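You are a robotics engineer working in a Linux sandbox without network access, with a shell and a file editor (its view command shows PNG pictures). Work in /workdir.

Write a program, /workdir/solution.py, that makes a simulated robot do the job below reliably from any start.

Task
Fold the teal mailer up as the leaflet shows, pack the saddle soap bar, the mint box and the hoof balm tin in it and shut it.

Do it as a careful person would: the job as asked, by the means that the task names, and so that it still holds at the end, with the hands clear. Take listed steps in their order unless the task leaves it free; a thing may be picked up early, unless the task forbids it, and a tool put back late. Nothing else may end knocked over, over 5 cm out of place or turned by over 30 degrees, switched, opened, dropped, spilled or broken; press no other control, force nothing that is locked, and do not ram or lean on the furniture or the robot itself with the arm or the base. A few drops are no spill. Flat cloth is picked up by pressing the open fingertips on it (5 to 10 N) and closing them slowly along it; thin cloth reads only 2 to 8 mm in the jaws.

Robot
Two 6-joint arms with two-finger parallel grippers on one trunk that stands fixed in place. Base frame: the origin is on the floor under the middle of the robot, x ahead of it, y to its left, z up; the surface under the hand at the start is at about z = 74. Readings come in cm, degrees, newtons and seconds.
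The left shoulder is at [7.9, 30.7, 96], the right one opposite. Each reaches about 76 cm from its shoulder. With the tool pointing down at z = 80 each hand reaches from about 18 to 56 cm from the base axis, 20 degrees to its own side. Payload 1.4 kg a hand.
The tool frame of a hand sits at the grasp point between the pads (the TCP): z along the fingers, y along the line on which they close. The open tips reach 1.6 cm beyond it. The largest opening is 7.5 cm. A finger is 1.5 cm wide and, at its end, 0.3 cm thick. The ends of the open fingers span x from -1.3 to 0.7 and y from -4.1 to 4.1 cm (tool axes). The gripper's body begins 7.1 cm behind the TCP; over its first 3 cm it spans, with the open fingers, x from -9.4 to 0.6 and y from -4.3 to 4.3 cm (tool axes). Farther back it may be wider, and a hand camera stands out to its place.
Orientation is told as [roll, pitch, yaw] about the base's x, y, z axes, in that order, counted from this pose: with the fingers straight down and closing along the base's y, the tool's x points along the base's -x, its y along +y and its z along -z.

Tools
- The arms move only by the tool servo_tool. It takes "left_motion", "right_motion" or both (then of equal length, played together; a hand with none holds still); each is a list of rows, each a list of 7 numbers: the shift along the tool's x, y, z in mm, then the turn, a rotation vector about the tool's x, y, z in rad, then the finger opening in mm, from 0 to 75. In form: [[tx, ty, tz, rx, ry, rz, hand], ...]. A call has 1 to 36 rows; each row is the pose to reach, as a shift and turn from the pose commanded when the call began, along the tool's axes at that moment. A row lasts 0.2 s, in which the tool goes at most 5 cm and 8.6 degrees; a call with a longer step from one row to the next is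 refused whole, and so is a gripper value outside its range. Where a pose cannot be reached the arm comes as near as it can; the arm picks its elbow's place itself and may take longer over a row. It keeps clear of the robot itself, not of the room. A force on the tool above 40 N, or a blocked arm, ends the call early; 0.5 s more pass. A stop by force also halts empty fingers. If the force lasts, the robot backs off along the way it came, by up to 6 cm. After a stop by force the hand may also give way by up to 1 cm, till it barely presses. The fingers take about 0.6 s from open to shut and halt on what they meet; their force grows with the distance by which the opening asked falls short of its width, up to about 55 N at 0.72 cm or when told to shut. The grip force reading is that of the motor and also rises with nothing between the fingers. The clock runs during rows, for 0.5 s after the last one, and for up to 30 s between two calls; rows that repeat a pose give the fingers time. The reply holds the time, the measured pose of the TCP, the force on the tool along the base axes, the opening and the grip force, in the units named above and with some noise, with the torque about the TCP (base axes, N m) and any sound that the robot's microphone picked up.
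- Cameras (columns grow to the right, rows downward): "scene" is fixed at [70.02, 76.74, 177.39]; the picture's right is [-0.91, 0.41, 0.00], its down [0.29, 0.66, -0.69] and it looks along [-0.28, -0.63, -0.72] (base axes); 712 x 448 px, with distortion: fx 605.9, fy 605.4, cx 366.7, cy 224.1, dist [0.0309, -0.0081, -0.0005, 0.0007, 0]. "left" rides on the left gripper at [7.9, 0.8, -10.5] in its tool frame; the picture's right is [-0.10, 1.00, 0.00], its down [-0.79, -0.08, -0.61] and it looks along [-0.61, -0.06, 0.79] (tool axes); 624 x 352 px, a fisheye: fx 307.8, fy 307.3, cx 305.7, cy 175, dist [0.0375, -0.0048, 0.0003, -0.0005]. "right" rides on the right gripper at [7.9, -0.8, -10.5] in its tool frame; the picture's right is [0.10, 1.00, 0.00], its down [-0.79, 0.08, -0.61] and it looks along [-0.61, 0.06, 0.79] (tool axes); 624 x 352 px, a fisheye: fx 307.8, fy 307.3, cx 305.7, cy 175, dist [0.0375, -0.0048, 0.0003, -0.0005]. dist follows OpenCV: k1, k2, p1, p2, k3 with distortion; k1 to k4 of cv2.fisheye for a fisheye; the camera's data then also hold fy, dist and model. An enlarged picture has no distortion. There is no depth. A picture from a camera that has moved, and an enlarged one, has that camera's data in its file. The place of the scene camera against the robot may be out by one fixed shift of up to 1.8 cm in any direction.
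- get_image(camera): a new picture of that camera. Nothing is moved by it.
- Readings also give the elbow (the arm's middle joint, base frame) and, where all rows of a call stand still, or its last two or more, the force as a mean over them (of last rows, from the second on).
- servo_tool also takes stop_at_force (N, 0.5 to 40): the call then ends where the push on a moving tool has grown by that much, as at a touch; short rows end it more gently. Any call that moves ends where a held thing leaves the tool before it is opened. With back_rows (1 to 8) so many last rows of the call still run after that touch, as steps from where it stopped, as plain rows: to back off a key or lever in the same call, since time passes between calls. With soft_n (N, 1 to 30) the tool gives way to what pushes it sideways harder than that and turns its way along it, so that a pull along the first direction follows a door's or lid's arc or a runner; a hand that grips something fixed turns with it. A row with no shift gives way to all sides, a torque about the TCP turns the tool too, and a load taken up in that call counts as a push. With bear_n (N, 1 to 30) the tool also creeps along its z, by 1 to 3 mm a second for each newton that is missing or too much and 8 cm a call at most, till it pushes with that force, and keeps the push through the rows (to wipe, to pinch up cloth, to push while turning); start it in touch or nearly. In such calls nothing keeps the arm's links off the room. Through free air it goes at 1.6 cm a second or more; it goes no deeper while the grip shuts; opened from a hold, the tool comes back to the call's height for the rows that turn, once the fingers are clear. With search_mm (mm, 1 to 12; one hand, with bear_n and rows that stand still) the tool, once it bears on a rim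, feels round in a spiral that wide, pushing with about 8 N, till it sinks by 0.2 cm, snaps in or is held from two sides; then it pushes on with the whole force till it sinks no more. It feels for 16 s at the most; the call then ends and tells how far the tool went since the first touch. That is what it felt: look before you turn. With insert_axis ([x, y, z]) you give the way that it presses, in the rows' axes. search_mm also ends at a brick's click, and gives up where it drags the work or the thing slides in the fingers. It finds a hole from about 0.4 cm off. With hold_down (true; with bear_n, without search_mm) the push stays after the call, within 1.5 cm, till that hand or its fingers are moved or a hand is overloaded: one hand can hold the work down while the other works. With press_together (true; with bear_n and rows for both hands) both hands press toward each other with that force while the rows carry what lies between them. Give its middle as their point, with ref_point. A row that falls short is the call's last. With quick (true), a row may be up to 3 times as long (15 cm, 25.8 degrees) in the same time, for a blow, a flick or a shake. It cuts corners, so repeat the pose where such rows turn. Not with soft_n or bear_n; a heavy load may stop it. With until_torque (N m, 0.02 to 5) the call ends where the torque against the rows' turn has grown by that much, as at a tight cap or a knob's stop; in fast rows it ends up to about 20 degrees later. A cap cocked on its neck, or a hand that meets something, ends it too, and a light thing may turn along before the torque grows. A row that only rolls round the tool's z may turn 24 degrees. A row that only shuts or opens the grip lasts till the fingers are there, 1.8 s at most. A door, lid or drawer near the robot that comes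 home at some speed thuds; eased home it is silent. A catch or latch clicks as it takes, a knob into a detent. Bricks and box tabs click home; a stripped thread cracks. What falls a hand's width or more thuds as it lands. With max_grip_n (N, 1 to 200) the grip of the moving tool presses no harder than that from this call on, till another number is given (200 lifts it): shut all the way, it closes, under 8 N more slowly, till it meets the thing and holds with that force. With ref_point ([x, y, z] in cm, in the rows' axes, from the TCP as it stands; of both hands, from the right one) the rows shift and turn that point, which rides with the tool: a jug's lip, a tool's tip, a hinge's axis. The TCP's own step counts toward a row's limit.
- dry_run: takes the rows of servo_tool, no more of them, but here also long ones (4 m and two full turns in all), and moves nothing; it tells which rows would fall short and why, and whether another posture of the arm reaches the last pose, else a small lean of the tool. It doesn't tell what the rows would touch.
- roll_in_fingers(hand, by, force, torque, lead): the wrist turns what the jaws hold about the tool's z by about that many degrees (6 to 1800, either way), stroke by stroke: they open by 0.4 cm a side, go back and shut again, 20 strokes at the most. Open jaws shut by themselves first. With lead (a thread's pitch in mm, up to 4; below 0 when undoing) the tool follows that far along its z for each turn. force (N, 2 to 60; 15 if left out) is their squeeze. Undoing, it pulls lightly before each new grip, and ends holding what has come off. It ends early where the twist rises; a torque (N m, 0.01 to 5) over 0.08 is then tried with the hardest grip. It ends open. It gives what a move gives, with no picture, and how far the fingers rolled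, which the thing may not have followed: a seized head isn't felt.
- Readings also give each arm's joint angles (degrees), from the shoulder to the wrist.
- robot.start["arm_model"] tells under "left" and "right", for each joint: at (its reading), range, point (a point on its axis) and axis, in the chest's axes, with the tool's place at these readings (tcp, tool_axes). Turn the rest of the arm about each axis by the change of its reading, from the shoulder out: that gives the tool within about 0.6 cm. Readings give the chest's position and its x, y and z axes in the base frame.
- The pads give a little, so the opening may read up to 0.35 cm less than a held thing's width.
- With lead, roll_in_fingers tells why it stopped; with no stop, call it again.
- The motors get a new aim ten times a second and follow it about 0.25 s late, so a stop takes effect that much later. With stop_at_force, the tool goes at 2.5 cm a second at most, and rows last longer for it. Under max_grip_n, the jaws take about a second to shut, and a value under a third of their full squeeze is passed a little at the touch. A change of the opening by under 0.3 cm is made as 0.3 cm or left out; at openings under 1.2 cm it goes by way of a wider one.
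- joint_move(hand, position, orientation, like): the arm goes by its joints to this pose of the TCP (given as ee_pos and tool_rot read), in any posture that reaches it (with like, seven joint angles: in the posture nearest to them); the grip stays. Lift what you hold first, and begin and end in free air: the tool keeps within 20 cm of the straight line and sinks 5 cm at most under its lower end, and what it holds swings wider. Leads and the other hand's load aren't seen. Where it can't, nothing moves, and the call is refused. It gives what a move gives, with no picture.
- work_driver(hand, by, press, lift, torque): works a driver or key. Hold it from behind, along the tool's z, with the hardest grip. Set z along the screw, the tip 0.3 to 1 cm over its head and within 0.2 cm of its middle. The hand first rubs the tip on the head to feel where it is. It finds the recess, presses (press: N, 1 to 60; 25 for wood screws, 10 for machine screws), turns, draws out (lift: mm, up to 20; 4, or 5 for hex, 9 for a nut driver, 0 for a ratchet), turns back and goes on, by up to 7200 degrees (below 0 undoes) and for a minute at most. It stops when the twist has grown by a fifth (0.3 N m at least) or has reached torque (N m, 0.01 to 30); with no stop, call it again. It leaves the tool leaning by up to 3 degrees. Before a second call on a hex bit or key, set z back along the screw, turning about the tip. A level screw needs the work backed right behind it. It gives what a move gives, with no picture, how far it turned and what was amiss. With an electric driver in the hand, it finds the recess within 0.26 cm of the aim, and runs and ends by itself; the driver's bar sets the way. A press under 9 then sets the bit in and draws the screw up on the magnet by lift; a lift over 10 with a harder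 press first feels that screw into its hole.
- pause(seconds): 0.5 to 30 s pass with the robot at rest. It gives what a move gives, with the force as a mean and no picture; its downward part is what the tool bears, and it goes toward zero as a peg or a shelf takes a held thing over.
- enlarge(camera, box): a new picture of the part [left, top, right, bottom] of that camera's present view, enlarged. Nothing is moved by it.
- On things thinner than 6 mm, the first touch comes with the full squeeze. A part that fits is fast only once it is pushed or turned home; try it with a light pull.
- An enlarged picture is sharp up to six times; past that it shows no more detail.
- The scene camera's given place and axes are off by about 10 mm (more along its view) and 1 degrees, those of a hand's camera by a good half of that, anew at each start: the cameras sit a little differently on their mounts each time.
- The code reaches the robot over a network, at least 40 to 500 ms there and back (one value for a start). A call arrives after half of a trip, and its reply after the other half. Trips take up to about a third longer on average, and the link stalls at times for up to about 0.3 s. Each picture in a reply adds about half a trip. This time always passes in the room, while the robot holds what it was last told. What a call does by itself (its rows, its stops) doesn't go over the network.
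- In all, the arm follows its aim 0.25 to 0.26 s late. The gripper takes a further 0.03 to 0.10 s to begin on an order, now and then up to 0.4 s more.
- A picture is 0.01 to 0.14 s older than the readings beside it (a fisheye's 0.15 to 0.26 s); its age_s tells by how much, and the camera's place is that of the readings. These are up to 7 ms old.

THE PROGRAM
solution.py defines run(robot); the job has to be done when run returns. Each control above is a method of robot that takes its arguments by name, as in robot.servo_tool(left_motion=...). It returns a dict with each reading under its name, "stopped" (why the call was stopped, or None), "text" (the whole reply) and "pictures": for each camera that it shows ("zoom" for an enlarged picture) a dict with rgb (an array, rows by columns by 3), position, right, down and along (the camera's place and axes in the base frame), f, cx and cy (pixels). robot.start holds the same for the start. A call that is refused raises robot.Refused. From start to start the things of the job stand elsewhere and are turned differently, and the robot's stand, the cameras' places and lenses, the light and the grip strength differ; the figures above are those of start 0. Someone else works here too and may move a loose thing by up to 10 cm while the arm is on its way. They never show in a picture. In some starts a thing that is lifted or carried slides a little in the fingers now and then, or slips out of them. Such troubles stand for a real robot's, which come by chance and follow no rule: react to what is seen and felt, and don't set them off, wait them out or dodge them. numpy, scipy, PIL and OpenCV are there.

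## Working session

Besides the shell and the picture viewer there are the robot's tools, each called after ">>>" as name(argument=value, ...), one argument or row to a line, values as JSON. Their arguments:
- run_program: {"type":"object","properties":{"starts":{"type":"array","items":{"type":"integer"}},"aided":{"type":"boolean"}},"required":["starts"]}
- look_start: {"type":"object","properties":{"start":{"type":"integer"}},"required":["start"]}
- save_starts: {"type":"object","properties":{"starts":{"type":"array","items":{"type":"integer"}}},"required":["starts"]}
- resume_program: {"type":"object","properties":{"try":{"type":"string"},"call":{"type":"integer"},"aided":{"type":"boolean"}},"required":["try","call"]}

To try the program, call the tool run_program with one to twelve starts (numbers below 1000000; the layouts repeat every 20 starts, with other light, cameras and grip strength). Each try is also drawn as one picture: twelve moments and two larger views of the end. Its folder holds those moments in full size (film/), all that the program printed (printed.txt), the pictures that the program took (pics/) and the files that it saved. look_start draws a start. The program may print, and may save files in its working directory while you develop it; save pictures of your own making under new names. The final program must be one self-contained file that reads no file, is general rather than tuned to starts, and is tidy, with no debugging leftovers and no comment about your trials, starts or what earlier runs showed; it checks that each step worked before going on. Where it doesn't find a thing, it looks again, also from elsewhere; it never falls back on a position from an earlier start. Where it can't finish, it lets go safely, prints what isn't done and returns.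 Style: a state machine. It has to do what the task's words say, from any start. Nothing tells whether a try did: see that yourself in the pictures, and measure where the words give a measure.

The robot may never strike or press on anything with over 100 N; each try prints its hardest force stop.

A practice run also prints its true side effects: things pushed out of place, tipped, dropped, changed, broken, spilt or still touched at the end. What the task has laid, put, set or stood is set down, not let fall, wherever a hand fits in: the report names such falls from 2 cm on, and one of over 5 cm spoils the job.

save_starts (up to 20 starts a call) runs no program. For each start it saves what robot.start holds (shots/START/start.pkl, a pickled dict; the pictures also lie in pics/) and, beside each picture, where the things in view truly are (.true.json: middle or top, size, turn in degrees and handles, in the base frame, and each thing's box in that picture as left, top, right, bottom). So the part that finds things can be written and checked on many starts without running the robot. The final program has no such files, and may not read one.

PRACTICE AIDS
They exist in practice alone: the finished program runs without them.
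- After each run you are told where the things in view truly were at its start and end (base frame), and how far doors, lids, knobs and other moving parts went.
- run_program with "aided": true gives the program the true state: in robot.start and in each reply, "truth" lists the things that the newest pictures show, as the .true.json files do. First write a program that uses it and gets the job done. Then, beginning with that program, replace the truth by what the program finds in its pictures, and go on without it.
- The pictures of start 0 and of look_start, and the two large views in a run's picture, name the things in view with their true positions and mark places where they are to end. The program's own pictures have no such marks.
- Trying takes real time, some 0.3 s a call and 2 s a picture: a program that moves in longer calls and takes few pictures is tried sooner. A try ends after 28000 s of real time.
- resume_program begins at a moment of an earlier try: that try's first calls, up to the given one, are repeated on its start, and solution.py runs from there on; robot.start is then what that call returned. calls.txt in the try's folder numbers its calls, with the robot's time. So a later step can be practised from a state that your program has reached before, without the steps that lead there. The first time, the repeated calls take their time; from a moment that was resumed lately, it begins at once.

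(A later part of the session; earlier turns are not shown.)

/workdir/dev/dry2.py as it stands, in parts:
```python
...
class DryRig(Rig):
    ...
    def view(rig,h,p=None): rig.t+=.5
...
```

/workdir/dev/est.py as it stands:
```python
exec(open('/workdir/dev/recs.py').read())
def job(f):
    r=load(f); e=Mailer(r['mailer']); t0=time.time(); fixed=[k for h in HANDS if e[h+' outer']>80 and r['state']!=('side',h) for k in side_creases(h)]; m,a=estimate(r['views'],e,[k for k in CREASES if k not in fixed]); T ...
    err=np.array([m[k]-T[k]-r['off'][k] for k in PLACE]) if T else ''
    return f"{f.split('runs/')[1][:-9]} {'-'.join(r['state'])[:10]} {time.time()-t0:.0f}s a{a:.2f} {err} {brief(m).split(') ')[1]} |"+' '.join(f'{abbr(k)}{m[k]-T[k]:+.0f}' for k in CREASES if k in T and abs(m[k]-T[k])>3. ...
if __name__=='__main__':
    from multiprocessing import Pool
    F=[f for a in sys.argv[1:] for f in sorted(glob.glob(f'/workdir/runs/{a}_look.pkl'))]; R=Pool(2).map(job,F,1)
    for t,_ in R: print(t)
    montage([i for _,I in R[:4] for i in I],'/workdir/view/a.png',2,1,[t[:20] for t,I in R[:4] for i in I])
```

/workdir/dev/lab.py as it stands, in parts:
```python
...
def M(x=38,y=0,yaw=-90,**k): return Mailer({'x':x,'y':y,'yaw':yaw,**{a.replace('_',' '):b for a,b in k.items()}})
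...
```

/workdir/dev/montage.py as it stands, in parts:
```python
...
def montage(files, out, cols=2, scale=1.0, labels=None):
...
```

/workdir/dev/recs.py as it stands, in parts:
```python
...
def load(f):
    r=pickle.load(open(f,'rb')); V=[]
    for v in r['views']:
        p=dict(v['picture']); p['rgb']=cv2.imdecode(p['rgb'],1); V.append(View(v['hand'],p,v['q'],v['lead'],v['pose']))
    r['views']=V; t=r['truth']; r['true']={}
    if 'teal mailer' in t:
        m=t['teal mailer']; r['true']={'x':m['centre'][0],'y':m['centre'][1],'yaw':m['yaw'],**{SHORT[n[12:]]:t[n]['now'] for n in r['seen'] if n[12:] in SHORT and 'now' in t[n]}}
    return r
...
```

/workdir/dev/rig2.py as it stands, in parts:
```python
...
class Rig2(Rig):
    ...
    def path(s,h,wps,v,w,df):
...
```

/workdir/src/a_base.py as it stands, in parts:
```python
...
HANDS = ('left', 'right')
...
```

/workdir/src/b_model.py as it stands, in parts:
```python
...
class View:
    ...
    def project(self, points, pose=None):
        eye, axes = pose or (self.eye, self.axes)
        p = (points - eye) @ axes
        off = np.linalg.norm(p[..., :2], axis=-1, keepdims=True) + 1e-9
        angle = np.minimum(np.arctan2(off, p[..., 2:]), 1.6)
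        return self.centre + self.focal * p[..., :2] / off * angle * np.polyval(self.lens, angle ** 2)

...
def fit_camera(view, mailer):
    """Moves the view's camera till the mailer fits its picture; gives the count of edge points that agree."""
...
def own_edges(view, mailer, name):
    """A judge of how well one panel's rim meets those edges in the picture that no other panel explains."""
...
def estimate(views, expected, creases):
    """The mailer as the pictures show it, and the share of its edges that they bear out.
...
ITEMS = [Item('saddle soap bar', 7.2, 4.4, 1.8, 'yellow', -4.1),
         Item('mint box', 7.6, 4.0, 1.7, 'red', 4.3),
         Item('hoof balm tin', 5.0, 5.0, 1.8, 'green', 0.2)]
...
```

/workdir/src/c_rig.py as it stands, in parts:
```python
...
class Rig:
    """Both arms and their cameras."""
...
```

View /workdir/view/a.png

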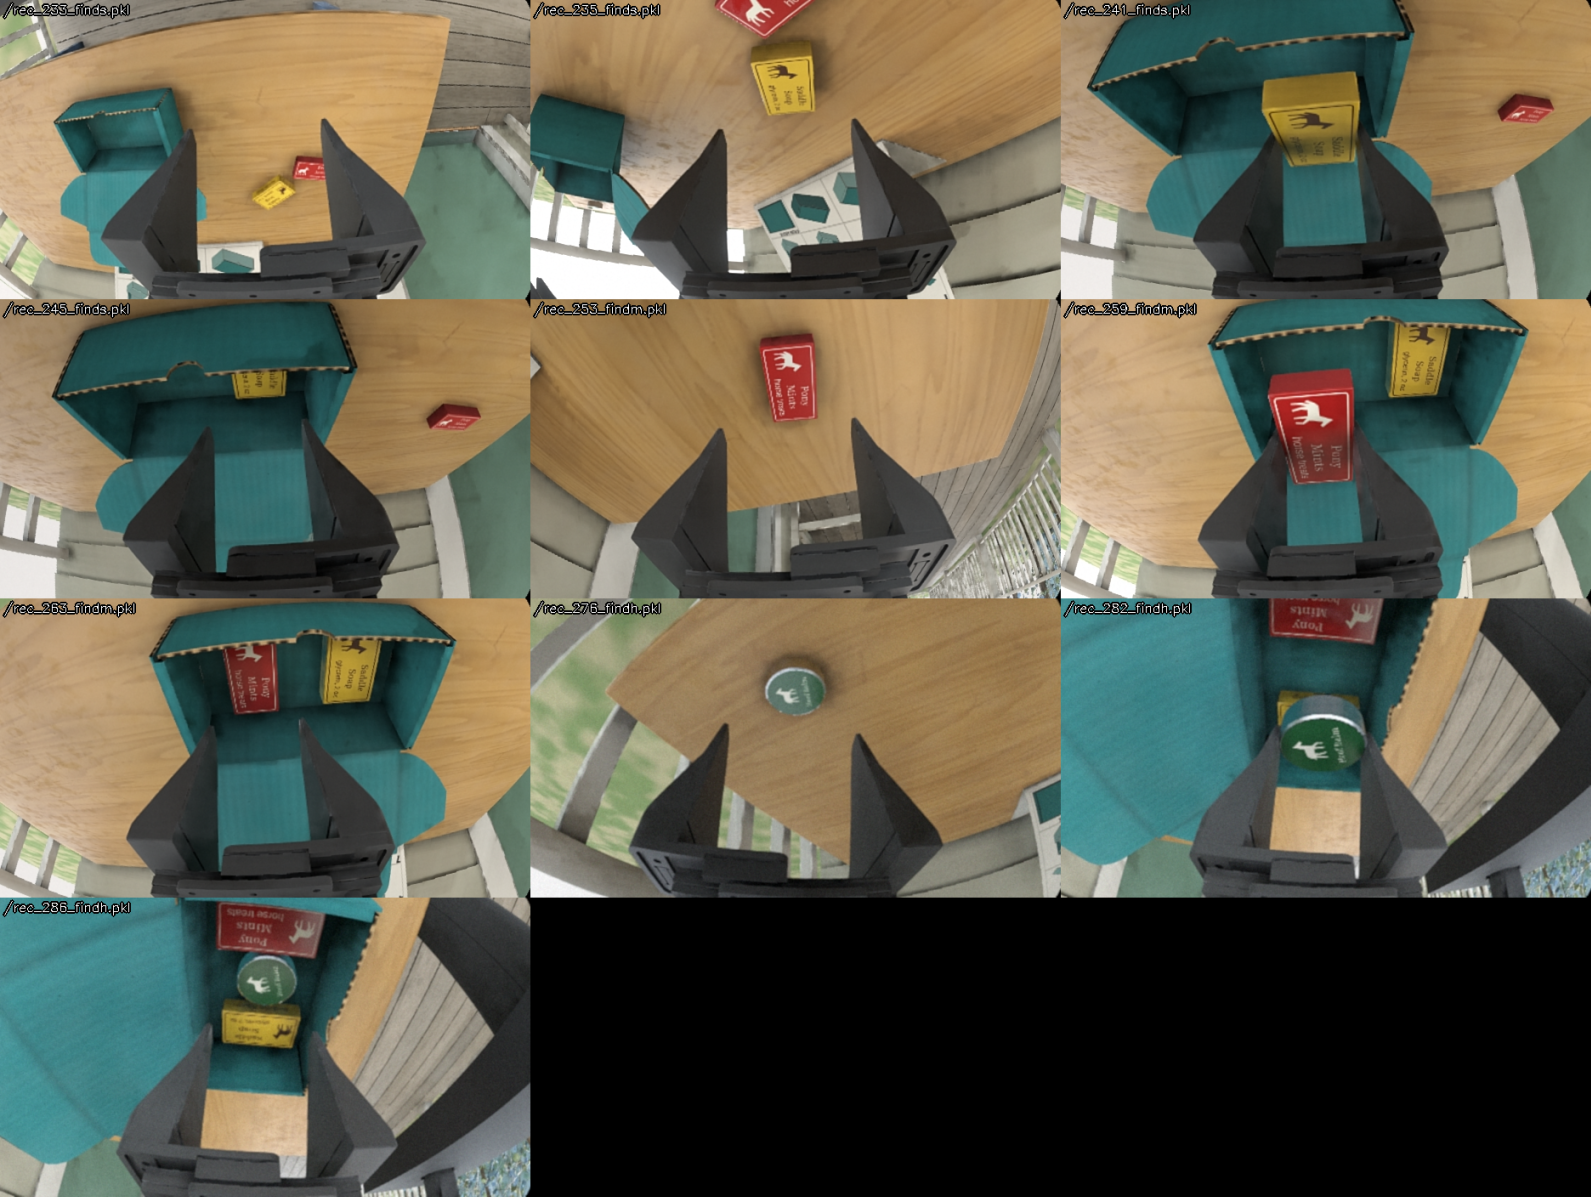

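```bash
cd /workdir && export OMP_NUM_THREADS=1 OPENBLAS_NUM_THREADS=1
cat > dev/starts.py <<'E'
exec(open('/workdir/dev/recs.py').read()); import json
def start_set(s):
    c=f'/tmp/sv_{s}.pkl'; st=pickle.load(open(f'/workdir/shots/{s}/start.pkl','rb')); T={}
    for f in glob.glob(f'/workdir/shots/{s}/pics/*.true.json'):
        d=json.load(open(f)); T.update({t['name']:t for t in (d if isinstance(d,list) else d.get('things',d))})
    class R: start=st
    rig=Rig(R); V=[rig.view(h,st['pictures'][h]) for h in HANDS]; t=T['teal mailer']; m=M(*t['centre'][:2],t['yaw'])
    if os.path.exists(c):
        for v,p in zip(V,pickle.load(open(c,'rb'))): v.eye,v.axes=p
    else: [fit_camera(v,m) for v in V]; pickle.dump([(v.eye,v.axes) for v in V],open(c,'wb'))
    return V,m,T
E
python3 - <<'E'
exec(open('/workdir/dev/starts.py').read())
rows=[]
for it in ITEMS:
    row=[]
    for s in range(20):
        V,m,T=start_set(s); im=np.zeros((80,80,3),np.uint8)
        if it.name in T:
            c=np.array(T[it.name]['centre']); v=min(V,key=lambda v:np.linalg.norm(v.eye-c)); p=v.project(c)
            im=cv2.getRectSubPix(v.rgb,(80,80),tuple(map(float,p)))[...,::-1]
        row.append(im)
    rows+=row
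montage(rows,'/workdir/view/a.png',10,1.9,[str(i%20) for i in range(60)])
E
```

```text
(no output)
```

View /workdir/view/a.png

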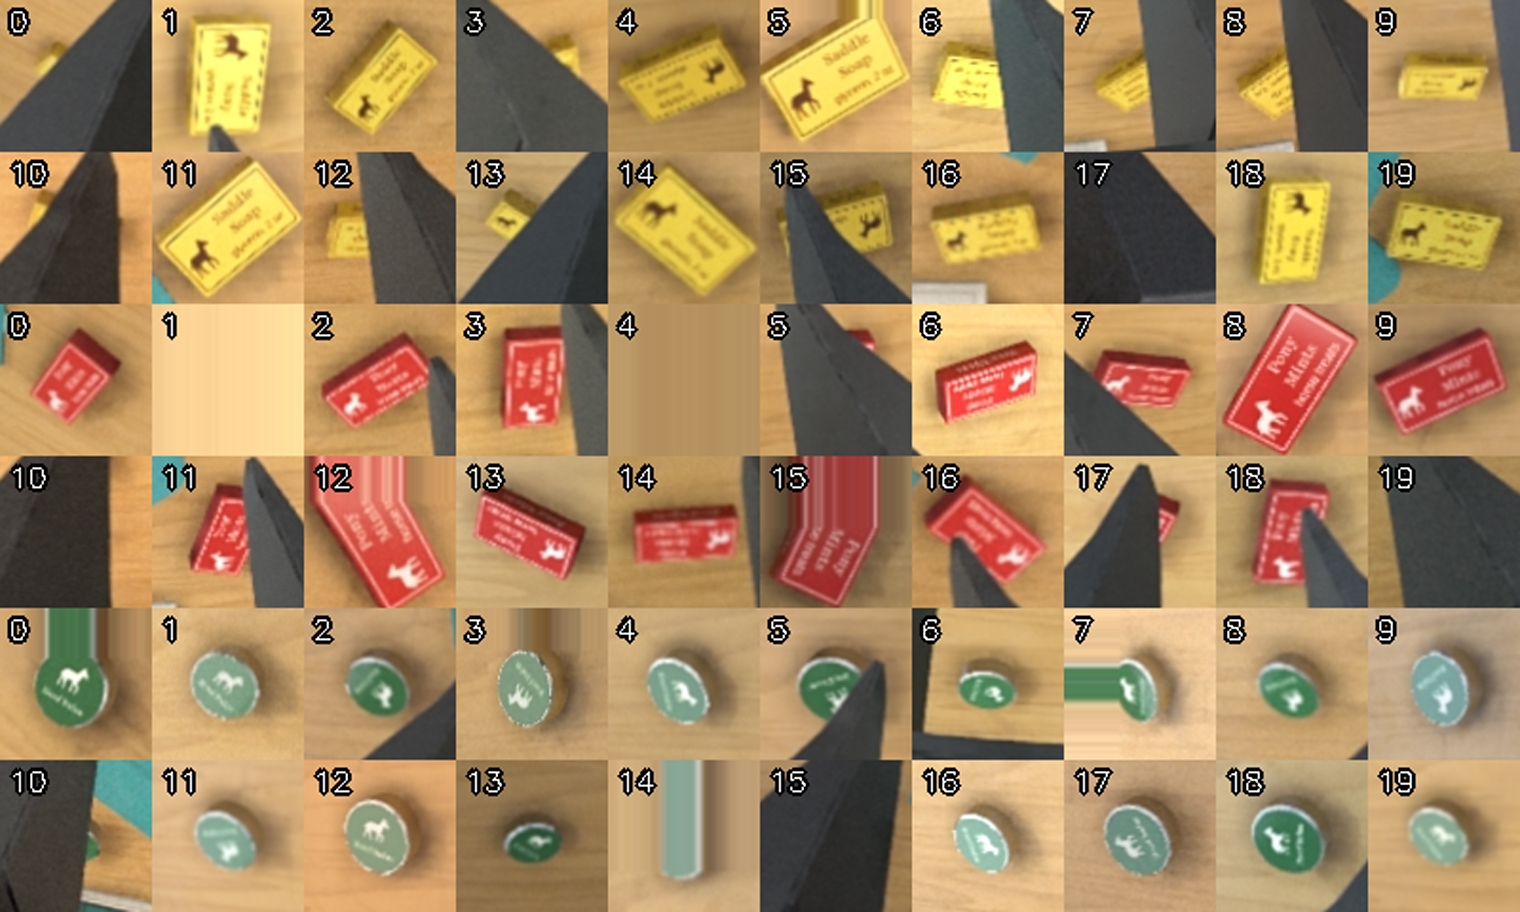

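```bash
cd /workdir; wc -l src/*.py dev/*.py
```

```text
   178 src/a_base.py
   439 src/b_model.py
   159 src/c_rig.py
   429 src/d_moves.py
   115 src/e_items.py
   437 src/f_job.py
    24 dev/body.py
    10 dev/build.py
    62 dev/dry.py
    68 dev/dry2.py
    18 dev/e1.py
    24 dev/e2.py
     9 dev/e3.py
    22 dev/e4.py
    28 dev/e5.py
    13 dev/e6.py
    27 dev/e7.py
    30 dev/e8.py
    48 dev/e9.py
    10 dev/est.py
    38 dev/f1.py
    24 dev/f2.py
    13 dev/g1.py
     7 dev/g10.py
    12 dev/g11.py
     8 dev/g12.py
     8 dev/g13.py
     4 dev/g14.py
    28 dev/g15.py
    17 dev/g16.py
    14 dev/g17.py
    12 dev/g18.py
    12 dev/g19.py
    18 dev/g2.py
     6 dev/g20.py
    25 dev/g21.py
    10 dev/g22.py
    20 dev/g23.py
    10 dev/g24.py
     5 dev/g25.py
    10 dev/g26.py
     6 dev/g27.py
    19 dev/g28.py
    19 dev/g29.py
    18 dev/g3.py
    10 dev/g30.py
     6 dev/g31.py
    25 dev/g32.py
    21 dev/g33.py
     9 dev/g34.py
    11 dev/g35.py
     9 dev/g36.py
    14 dev/g37.py
    12 dev/g38.py
     7 dev/g39.py
    16 dev/g4.py
     8 dev/g5.py
     9 dev/g6.py
    13 dev/g7.py
    18 dev/g8.py
    17 dev/g9.py
    59 dev/hooks.py
    11 dev/k1.py
    21 dev/kin0.py
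    23 dev/lab.py
    16 dev/lay.py
    58 dev/lib0.py
    15 dev/montage.py
    31 dev/range.py
     3 dev/reach.py
    21 dev/recs.py
    18 dev/rect.py
    35 dev/rig1.py
    53 dev/rig2.py
    11 dev/starts.py
    20 dev/top.py
    84 dev/vis0.py
    62 dev/w.py
    15 dev/x0.py
    19 dev/x1.py
  3293 total
(033,034) PLATFORM keep-out really: x<17.3 for z<85 (camera centre x>=19.6 or z>=87.7), arm base columns r 6.5. A cut row ends the call and the commanded pose stays there -> rig must re-sync (plan: joint_move to standby after a Setback).
(035) ears work (front 94, back 80). CREASES HAVE A FRICTION BAND ~16 deg wide: wall rests 76 from above, 60 from below; ear fold pushes the walls out -> re-push them after the last ear. Side scoop must be off the tab (Y=2.8).
(036) re-push of walls, side scoop (Y=2.8) and raise_side WORK (ck_raised 036 call 143). Ears do NOT stop the outer wall: roll needs ~zero net X force. Inner crease takes 90 first, then the top crease.
(037) roll with s=4 tracks well but ends top 53/inner 123, no click. Crease = plateau moment ~0.9 N cm/cm beyond 15 deg (weaker inner crease takes all). Top crease must be loaded on its own (tip near corner, slide down).
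(038) s=1.5 roll: top reaches 64 then is blocked (ear corners, walls at 70-76 -> need walls >=82). Testing harder overbend of front/back walls.
(039) hard press on back wall: 8N 139, 15N 143, 23N 149, 31N 155 (ears bend out to -49, rest -32) -> wall rests 92. Front stroke needs >=5 N feed-forward (3 N failed). ck_back (039 call 94).
(040) DWELL matters: holding ~8 s adds +7.5 deg to rest. Front: 8 N at r 5.9 -> 146 -> rest 87 (ears -9); 16 N -> 161 -> rest 96 (ears -41).
(041) hold at X=16.5 failed (blank pivoted). Two-finger holds load one finger only unless tilt is right (tilt stiffness ~25-40 Nm/rad with stuck tips) -> design holds as SINGLE POINT with push line through it, or use big r (12) on the lid for low force.
(042) J5 motor sticks out 9 cm from wrist (dev/body.py); any touch of wrist/forearm with the card = 'arm blocked' stop. Base hold is strong because card-table contact is at the panel corners (mu~0.37*N*10cm) even with a single finger.
(043) CLASP (pinch front wall, 18 N down) is a rock-solid hold for ears/scoop and keeps clear of the lid. ck_upright (043 call 124): front 89, back 92, right ears 97/94. Roll needs forward lean 35 to clear wing/lid.
(044) raise_side sweeps the raised wing (inner wall's path |Y|<4.83) and pushes the back wall out to 76-79; top crease then stops at 70-77, no click. Wing must be <=0 or back wall leaning out while the inner wall passes over.
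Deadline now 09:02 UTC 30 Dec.
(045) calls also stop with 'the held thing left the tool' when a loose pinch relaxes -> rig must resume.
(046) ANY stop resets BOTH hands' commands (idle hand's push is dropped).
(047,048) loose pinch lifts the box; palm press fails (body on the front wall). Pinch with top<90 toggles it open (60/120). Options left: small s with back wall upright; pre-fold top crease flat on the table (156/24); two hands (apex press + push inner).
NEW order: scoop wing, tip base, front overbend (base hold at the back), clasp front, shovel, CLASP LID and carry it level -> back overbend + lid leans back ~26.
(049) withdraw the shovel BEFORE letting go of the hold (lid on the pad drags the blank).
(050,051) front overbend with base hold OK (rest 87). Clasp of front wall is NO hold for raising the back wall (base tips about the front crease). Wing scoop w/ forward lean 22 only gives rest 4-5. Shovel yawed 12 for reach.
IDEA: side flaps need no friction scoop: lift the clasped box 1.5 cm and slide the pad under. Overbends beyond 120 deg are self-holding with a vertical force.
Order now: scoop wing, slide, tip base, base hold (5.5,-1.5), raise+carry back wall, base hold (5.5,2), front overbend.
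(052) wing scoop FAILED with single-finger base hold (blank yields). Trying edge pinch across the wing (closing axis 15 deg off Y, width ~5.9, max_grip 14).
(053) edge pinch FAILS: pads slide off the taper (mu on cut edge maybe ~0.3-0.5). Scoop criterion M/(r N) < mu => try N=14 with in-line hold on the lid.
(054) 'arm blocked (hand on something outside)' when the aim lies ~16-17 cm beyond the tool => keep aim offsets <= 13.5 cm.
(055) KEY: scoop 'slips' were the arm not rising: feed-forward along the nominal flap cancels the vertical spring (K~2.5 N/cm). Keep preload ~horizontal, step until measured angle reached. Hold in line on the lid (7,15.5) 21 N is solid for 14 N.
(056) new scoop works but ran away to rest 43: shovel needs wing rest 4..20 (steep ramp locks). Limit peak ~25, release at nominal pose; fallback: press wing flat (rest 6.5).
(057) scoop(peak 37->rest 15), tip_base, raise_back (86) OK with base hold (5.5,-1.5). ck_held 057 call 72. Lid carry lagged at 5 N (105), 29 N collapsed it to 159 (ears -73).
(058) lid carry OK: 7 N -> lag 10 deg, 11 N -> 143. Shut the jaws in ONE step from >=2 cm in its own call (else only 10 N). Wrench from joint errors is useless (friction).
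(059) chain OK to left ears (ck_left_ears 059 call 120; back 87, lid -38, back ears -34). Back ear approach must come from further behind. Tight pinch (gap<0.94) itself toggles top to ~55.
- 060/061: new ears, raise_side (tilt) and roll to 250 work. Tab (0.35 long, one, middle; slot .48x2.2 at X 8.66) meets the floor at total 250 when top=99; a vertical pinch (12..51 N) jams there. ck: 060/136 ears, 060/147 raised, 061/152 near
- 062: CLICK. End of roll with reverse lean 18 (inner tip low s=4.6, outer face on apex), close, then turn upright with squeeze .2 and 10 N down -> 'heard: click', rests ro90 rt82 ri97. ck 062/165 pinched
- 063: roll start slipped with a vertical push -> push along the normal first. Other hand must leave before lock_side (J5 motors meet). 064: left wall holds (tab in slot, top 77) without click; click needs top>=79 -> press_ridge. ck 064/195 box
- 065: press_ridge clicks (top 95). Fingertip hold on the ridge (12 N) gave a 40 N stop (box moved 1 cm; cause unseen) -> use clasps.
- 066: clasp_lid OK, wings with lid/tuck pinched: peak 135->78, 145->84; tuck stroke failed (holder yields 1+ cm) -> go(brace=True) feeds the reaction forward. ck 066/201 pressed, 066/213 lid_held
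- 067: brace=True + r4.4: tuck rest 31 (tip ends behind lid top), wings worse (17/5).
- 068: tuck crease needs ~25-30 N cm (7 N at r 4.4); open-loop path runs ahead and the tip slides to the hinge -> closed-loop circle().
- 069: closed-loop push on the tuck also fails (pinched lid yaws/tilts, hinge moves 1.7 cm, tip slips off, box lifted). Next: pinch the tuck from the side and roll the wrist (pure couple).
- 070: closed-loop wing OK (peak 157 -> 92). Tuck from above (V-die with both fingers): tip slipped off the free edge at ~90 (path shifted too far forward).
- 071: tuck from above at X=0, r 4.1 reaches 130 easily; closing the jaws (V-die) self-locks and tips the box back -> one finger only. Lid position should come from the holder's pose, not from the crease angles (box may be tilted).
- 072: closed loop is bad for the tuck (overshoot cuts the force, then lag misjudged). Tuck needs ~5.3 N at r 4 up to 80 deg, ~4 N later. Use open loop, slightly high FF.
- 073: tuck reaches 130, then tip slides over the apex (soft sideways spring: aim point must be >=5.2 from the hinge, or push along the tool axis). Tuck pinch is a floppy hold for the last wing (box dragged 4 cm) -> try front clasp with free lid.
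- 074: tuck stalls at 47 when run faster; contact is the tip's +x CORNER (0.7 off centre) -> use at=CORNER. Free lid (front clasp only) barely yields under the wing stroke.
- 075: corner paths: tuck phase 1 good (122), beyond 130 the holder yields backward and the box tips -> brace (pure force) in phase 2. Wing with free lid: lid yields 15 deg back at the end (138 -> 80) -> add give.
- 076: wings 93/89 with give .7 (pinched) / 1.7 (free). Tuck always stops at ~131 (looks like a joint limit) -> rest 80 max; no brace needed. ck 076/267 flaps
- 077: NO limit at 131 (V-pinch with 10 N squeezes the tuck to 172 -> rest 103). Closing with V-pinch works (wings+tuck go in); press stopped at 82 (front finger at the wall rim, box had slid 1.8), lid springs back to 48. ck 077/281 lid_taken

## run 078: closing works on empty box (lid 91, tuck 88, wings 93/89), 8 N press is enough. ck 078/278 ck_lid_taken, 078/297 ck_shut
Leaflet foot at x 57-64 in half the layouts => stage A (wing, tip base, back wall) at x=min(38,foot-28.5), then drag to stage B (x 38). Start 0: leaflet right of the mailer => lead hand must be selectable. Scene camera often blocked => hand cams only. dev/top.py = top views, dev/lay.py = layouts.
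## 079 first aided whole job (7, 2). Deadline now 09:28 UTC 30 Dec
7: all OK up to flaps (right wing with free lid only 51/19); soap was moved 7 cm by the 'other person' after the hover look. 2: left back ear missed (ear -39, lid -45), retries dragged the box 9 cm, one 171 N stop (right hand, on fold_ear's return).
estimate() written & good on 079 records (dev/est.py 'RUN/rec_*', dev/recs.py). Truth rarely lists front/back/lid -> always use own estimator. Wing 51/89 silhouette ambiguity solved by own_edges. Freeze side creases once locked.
```

```bash
cd /workdir; cat src/a_base.py
```

```text
"""Folds the teal mailer, packs the soap, the mint box and the tin in it and shuts it.

Lengths are in cm, angles in degrees, forces in N. The mailer's frame has its origin on the table
under the middle of the base, X to the right, Y toward the lid and Z up.
"""
import re
from collections import Counter, namedtuple

import cv2
import numpy as np
from scipy.optimize import least_squares
from scipy.spatial import KDTree
from scipy.spatial.transform import Rotation

TABLE = 74.0
HANDS = ('left', 'right')
SIDE = {'left': -1, 'right': 1}
OTHER = {'left': 'right', 'right': 'left'}
EX, EY, EZ = np.eye(3)


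class Setback(Exception):
    """A step did not work out; it may be tried again after a new look."""


# ---------------------------------------------------------------- geometry

def vec(*values):
    return np.array(values, float)


def unit(v):
    return np.asarray(v, float) / (np.linalg.norm(v, axis=-1, keepdims=True) + 1e-12)


def sind(angle):
    return np.sin(np.radians(angle))


def cosd(angle):
    return np.cos(np.radians(angle))


def wrap(angle, period=360):
    return (angle + period / 2) % period - period / 2


def rotvec(v):
    return Rotation.from_rotvec(v, degrees=True).as_matrix()


def logrot(R):
    return Rotation.from_matrix(R).as_rotvec(degrees=True)


def rot(axis, angle):
    return rotvec(np.multiply.outer(angle, axis))


DOWN = np.diag([-1.0, 1.0, -1.0])


def tool(yaw=0.0, lean=(0.0, 0.0)):
    """Attitude in the mailer's frame. At yaw 0 the camera is at the front and the fingers close
    along X; lean tells by how many degrees the tips then point toward X and Y."""
    return rotvec([lean[1], -lean[0], 0]) @ rot(EZ, yaw + 90) @ DOWN


# ---------------------------------------------------------------- arms

JOINT_LOW = vec(-148, -88, 2, -88, 2, -118)
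JOINT_HIGH = vec(173, 118, 175, 88, 178, 118)
STIFFNESS = np.radians(vec(80, 80, 80, 10, 10, 10))     # N m per degree
DEAD_BAND = vec(0.38, 1.15, 0.87, 0.85, 0.9, 0.9)       # by so much friction holds a joint back
DROOP = vec(0, 0.1, 0.14, 0.1, 0, 0)
BACKLASH = vec(0.2, 0.12, 0.06, 0.1, 0.1, 0.08)
UPPER_ARM, FOREARM, WRIST_LINK, HAND_LINK = 26.4, vec(24.5, 0, 6), 7.4, vec(4.4, 0, 16.63)
LINK_MASSES = vec(1.3, 1.0, 0.45, 0.4, 0.6)
FLANGE = np.array([[0, 0, 1.0], [0, 1, 0], [-1, 0, 0]])
TIP = vec(0, 0, 1.6)
HULL = np.array([(x, y, z, 0.3) for x in (-9.4, 0.6) for y in (-4.3, 4.3) for z in (-7.1, -10.1)]
                + [(7.9, 0, -10.5, 2.9), (-4.4, 0, -13, 3.1), (-4.4, 0, -16.6, 3.5)])      # balls: x, y, z, radius

Chain = namedtuple('Chain', 'tcp R origins axes')


def arm_base(side):
    return vec(6, -30 * side, 96)


def forward(side, q):
    """The tool's pose and each joint's origin and axis for angles q (..., 6)."""
    q1, q2, q3, q4, q5, q6 = np.moveaxis(np.asarray(q, float), -1, 0)
    R1 = rot(EZ, side * q1)
    R3 = R1 @ rot(EY, q2 + q3 - 90)
    R4 = R3 @ rot(EY, q4)
    R5 = R4 @ rot(EZ, -side * (q5 - 90))
    R = R5 @ rot(EX, side * q6) @ FLANGE
    shoulder = arm_base(side) + 2 * R1[..., 0]
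    elbow = shoulder + UPPER_ARM * (R1 @ rot(EY, q2))[..., 2]
    knuckle = elbow + R3 @ FOREARM
    wrist = knuckle + WRIST_LINK * R4[..., 0]
    origins = [shoulder - 2 * R1[..., 0], shoulder, elbow, knuckle, wrist, wrist]
    axes = [side * R1[..., 2], R1[..., 1], R1[..., 1], R1[..., 1], -side * R4[..., 2], side * R5[..., 0]]
    return Chain(wrist + R @ HAND_LINK, R, np.stack(origins, -2), np.stack(axes, -2))


def inverse(side, tcp, R):
    """Joint angles for a pose of the tool, and their least distance from a limit (below 0: out of reach)."""
    wrist = tcp - R @ HAND_LINK - arm_base(side)
    swing = np.degrees(np.arctan2(wrist[1], wrist[0]))
    pitch, yaw, roll = Rotation.from_matrix(rot(EZ, -swing) @ R @ FLANGE.T).as_euler('YZX', degrees=True)
    out = np.hypot(*wrist[:2]) - 2 - WRIST_LINK * cosd(pitch)
    up = wrist[2] + WRIST_LINK * sind(pitch)
    span, fore = np.hypot(out, up), np.linalg.norm(FOREARM)

    def corner(a, b, c):
        return np.degrees(np.arccos(np.clip((a * a + b * b - c * c) / (2 * a * b), -1, 1)))

    q2 = 90 - np.degrees(np.arctan2(up, out)) - corner(UPPER_ARM, span, fore)
    q3 = 180 - corner(UPPER_ARM, fore, span) + np.degrees(np.arctan2(FOREARM[2], FOREARM[0]))
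    q = vec(side * swing, q2, q3, pitch - q2 - q3 + 90, 90 - side * yaw, side * roll)
    return q, min((q - JOINT_LOW).min(), (JOINT_HIGH - q).min(), 4 * (UPPER_ARM + fore - span - 0.5))


def trunk_clearance(side, q, gap):
    """How far the hand, its camera and its wrist keep from the platform and the arms' columns."""
    chain = forward(side, q)
    hull = np.vstack([HULL, [(0, y * (gap / 2 + 0.3), 1.6, 0.3) for y in (-1, 1)]])
    balls = np.vstack([chain.tcp + hull[:, :3] @ chain.R.T, chain.origins[4] - 5.8 * side * chain.axes[4]])
    platform = np.linalg.norm(np.maximum(np.abs(balls - vec(0, 0, 80)) - vec(17.3, 43, 5), 0), axis=1)
    beside = np.hypot(balls[:, 0] - 6, np.abs(balls[:, 1]) - 30) - 6.5
    column = np.hypot(np.maximum(beside, 0), np.maximum(balls[:, 2] - 98, 0))
    return (np.minimum(platform, column) - np.r_[hull[:, 3], 3.7]).min()


def joint_torques(chain, point, force):
    """N m at each joint for a force at a point."""
    return (chain.axes * np.cross(point - chain.origins, force)).sum(-1) / 100


def weight_torques(chain):
    _, shoulder, elbow, knuckle, wrist, _ = chain.origins
    centres = [(shoulder + elbow) / 2, (elbow + knuckle) / 2, knuckle, wrist, wrist + 8 * chain.R[:, 2]]
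    return sum(joint_torques(chain, centre, -9.81 * mass * EZ) * (np.arange(6) <= last)
               for centre, mass, last in zip(centres, LINK_MASSES, (1, 2, 2, 3, 5)))


class Arm:
    """What lies between an arm's readings and its true pose: joint offsets, sag and the camera's seat."""

    PRIOR = np.r_[np.zeros(6), 0, 0.1, 0.3, 0.3, 0.3, 0, np.zeros(6)]
    SPREAD = np.r_[1, 1, 1.5, 3, 3, 3, 1e-3, 0.15, 0.3, 0.5, 0.5, 1e-3, 0.4, 0.4, 0.4, 0.7, 0.7, 0.7]

    def __init__(self, hand, start):
        self.side = SIDE[hand]
        self.errors = self.PRIOR.copy()
        chain, picture = forward(self.side, read_joints(start, hand)), start['pictures'][hand]
        self.seat = chain.R.T @ (picture['position'] - chain.tcp), chain.R.T @ picture_axes(picture)

    def deviation(self, q, lead):
        sag = self.errors[6:12] * weight_torques(forward(self.side, q))
        return self.errors[:6] + sag - BACKLASH * lead / DEAD_BAND

    def camera(self, q_true):
        chain = forward(self.side, q_true)
        position, axes = self.seat[0] + self.errors[12:15], self.seat[1] @ rotvec(self.errors[15:])
        return chain.tcp + chain.R @ position, chain.R @ axes


def read_joints(reply, hand):
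    return np.array(reply[hand + '_joint angles'], float)[[0, 1, 3, 4, 5, 6]]


def picture_axes(picture):
    return Rotation.from_matrix(np.stack([picture[k] for k in ('right', 'down', 'along')], 1)).as_matrix()
```

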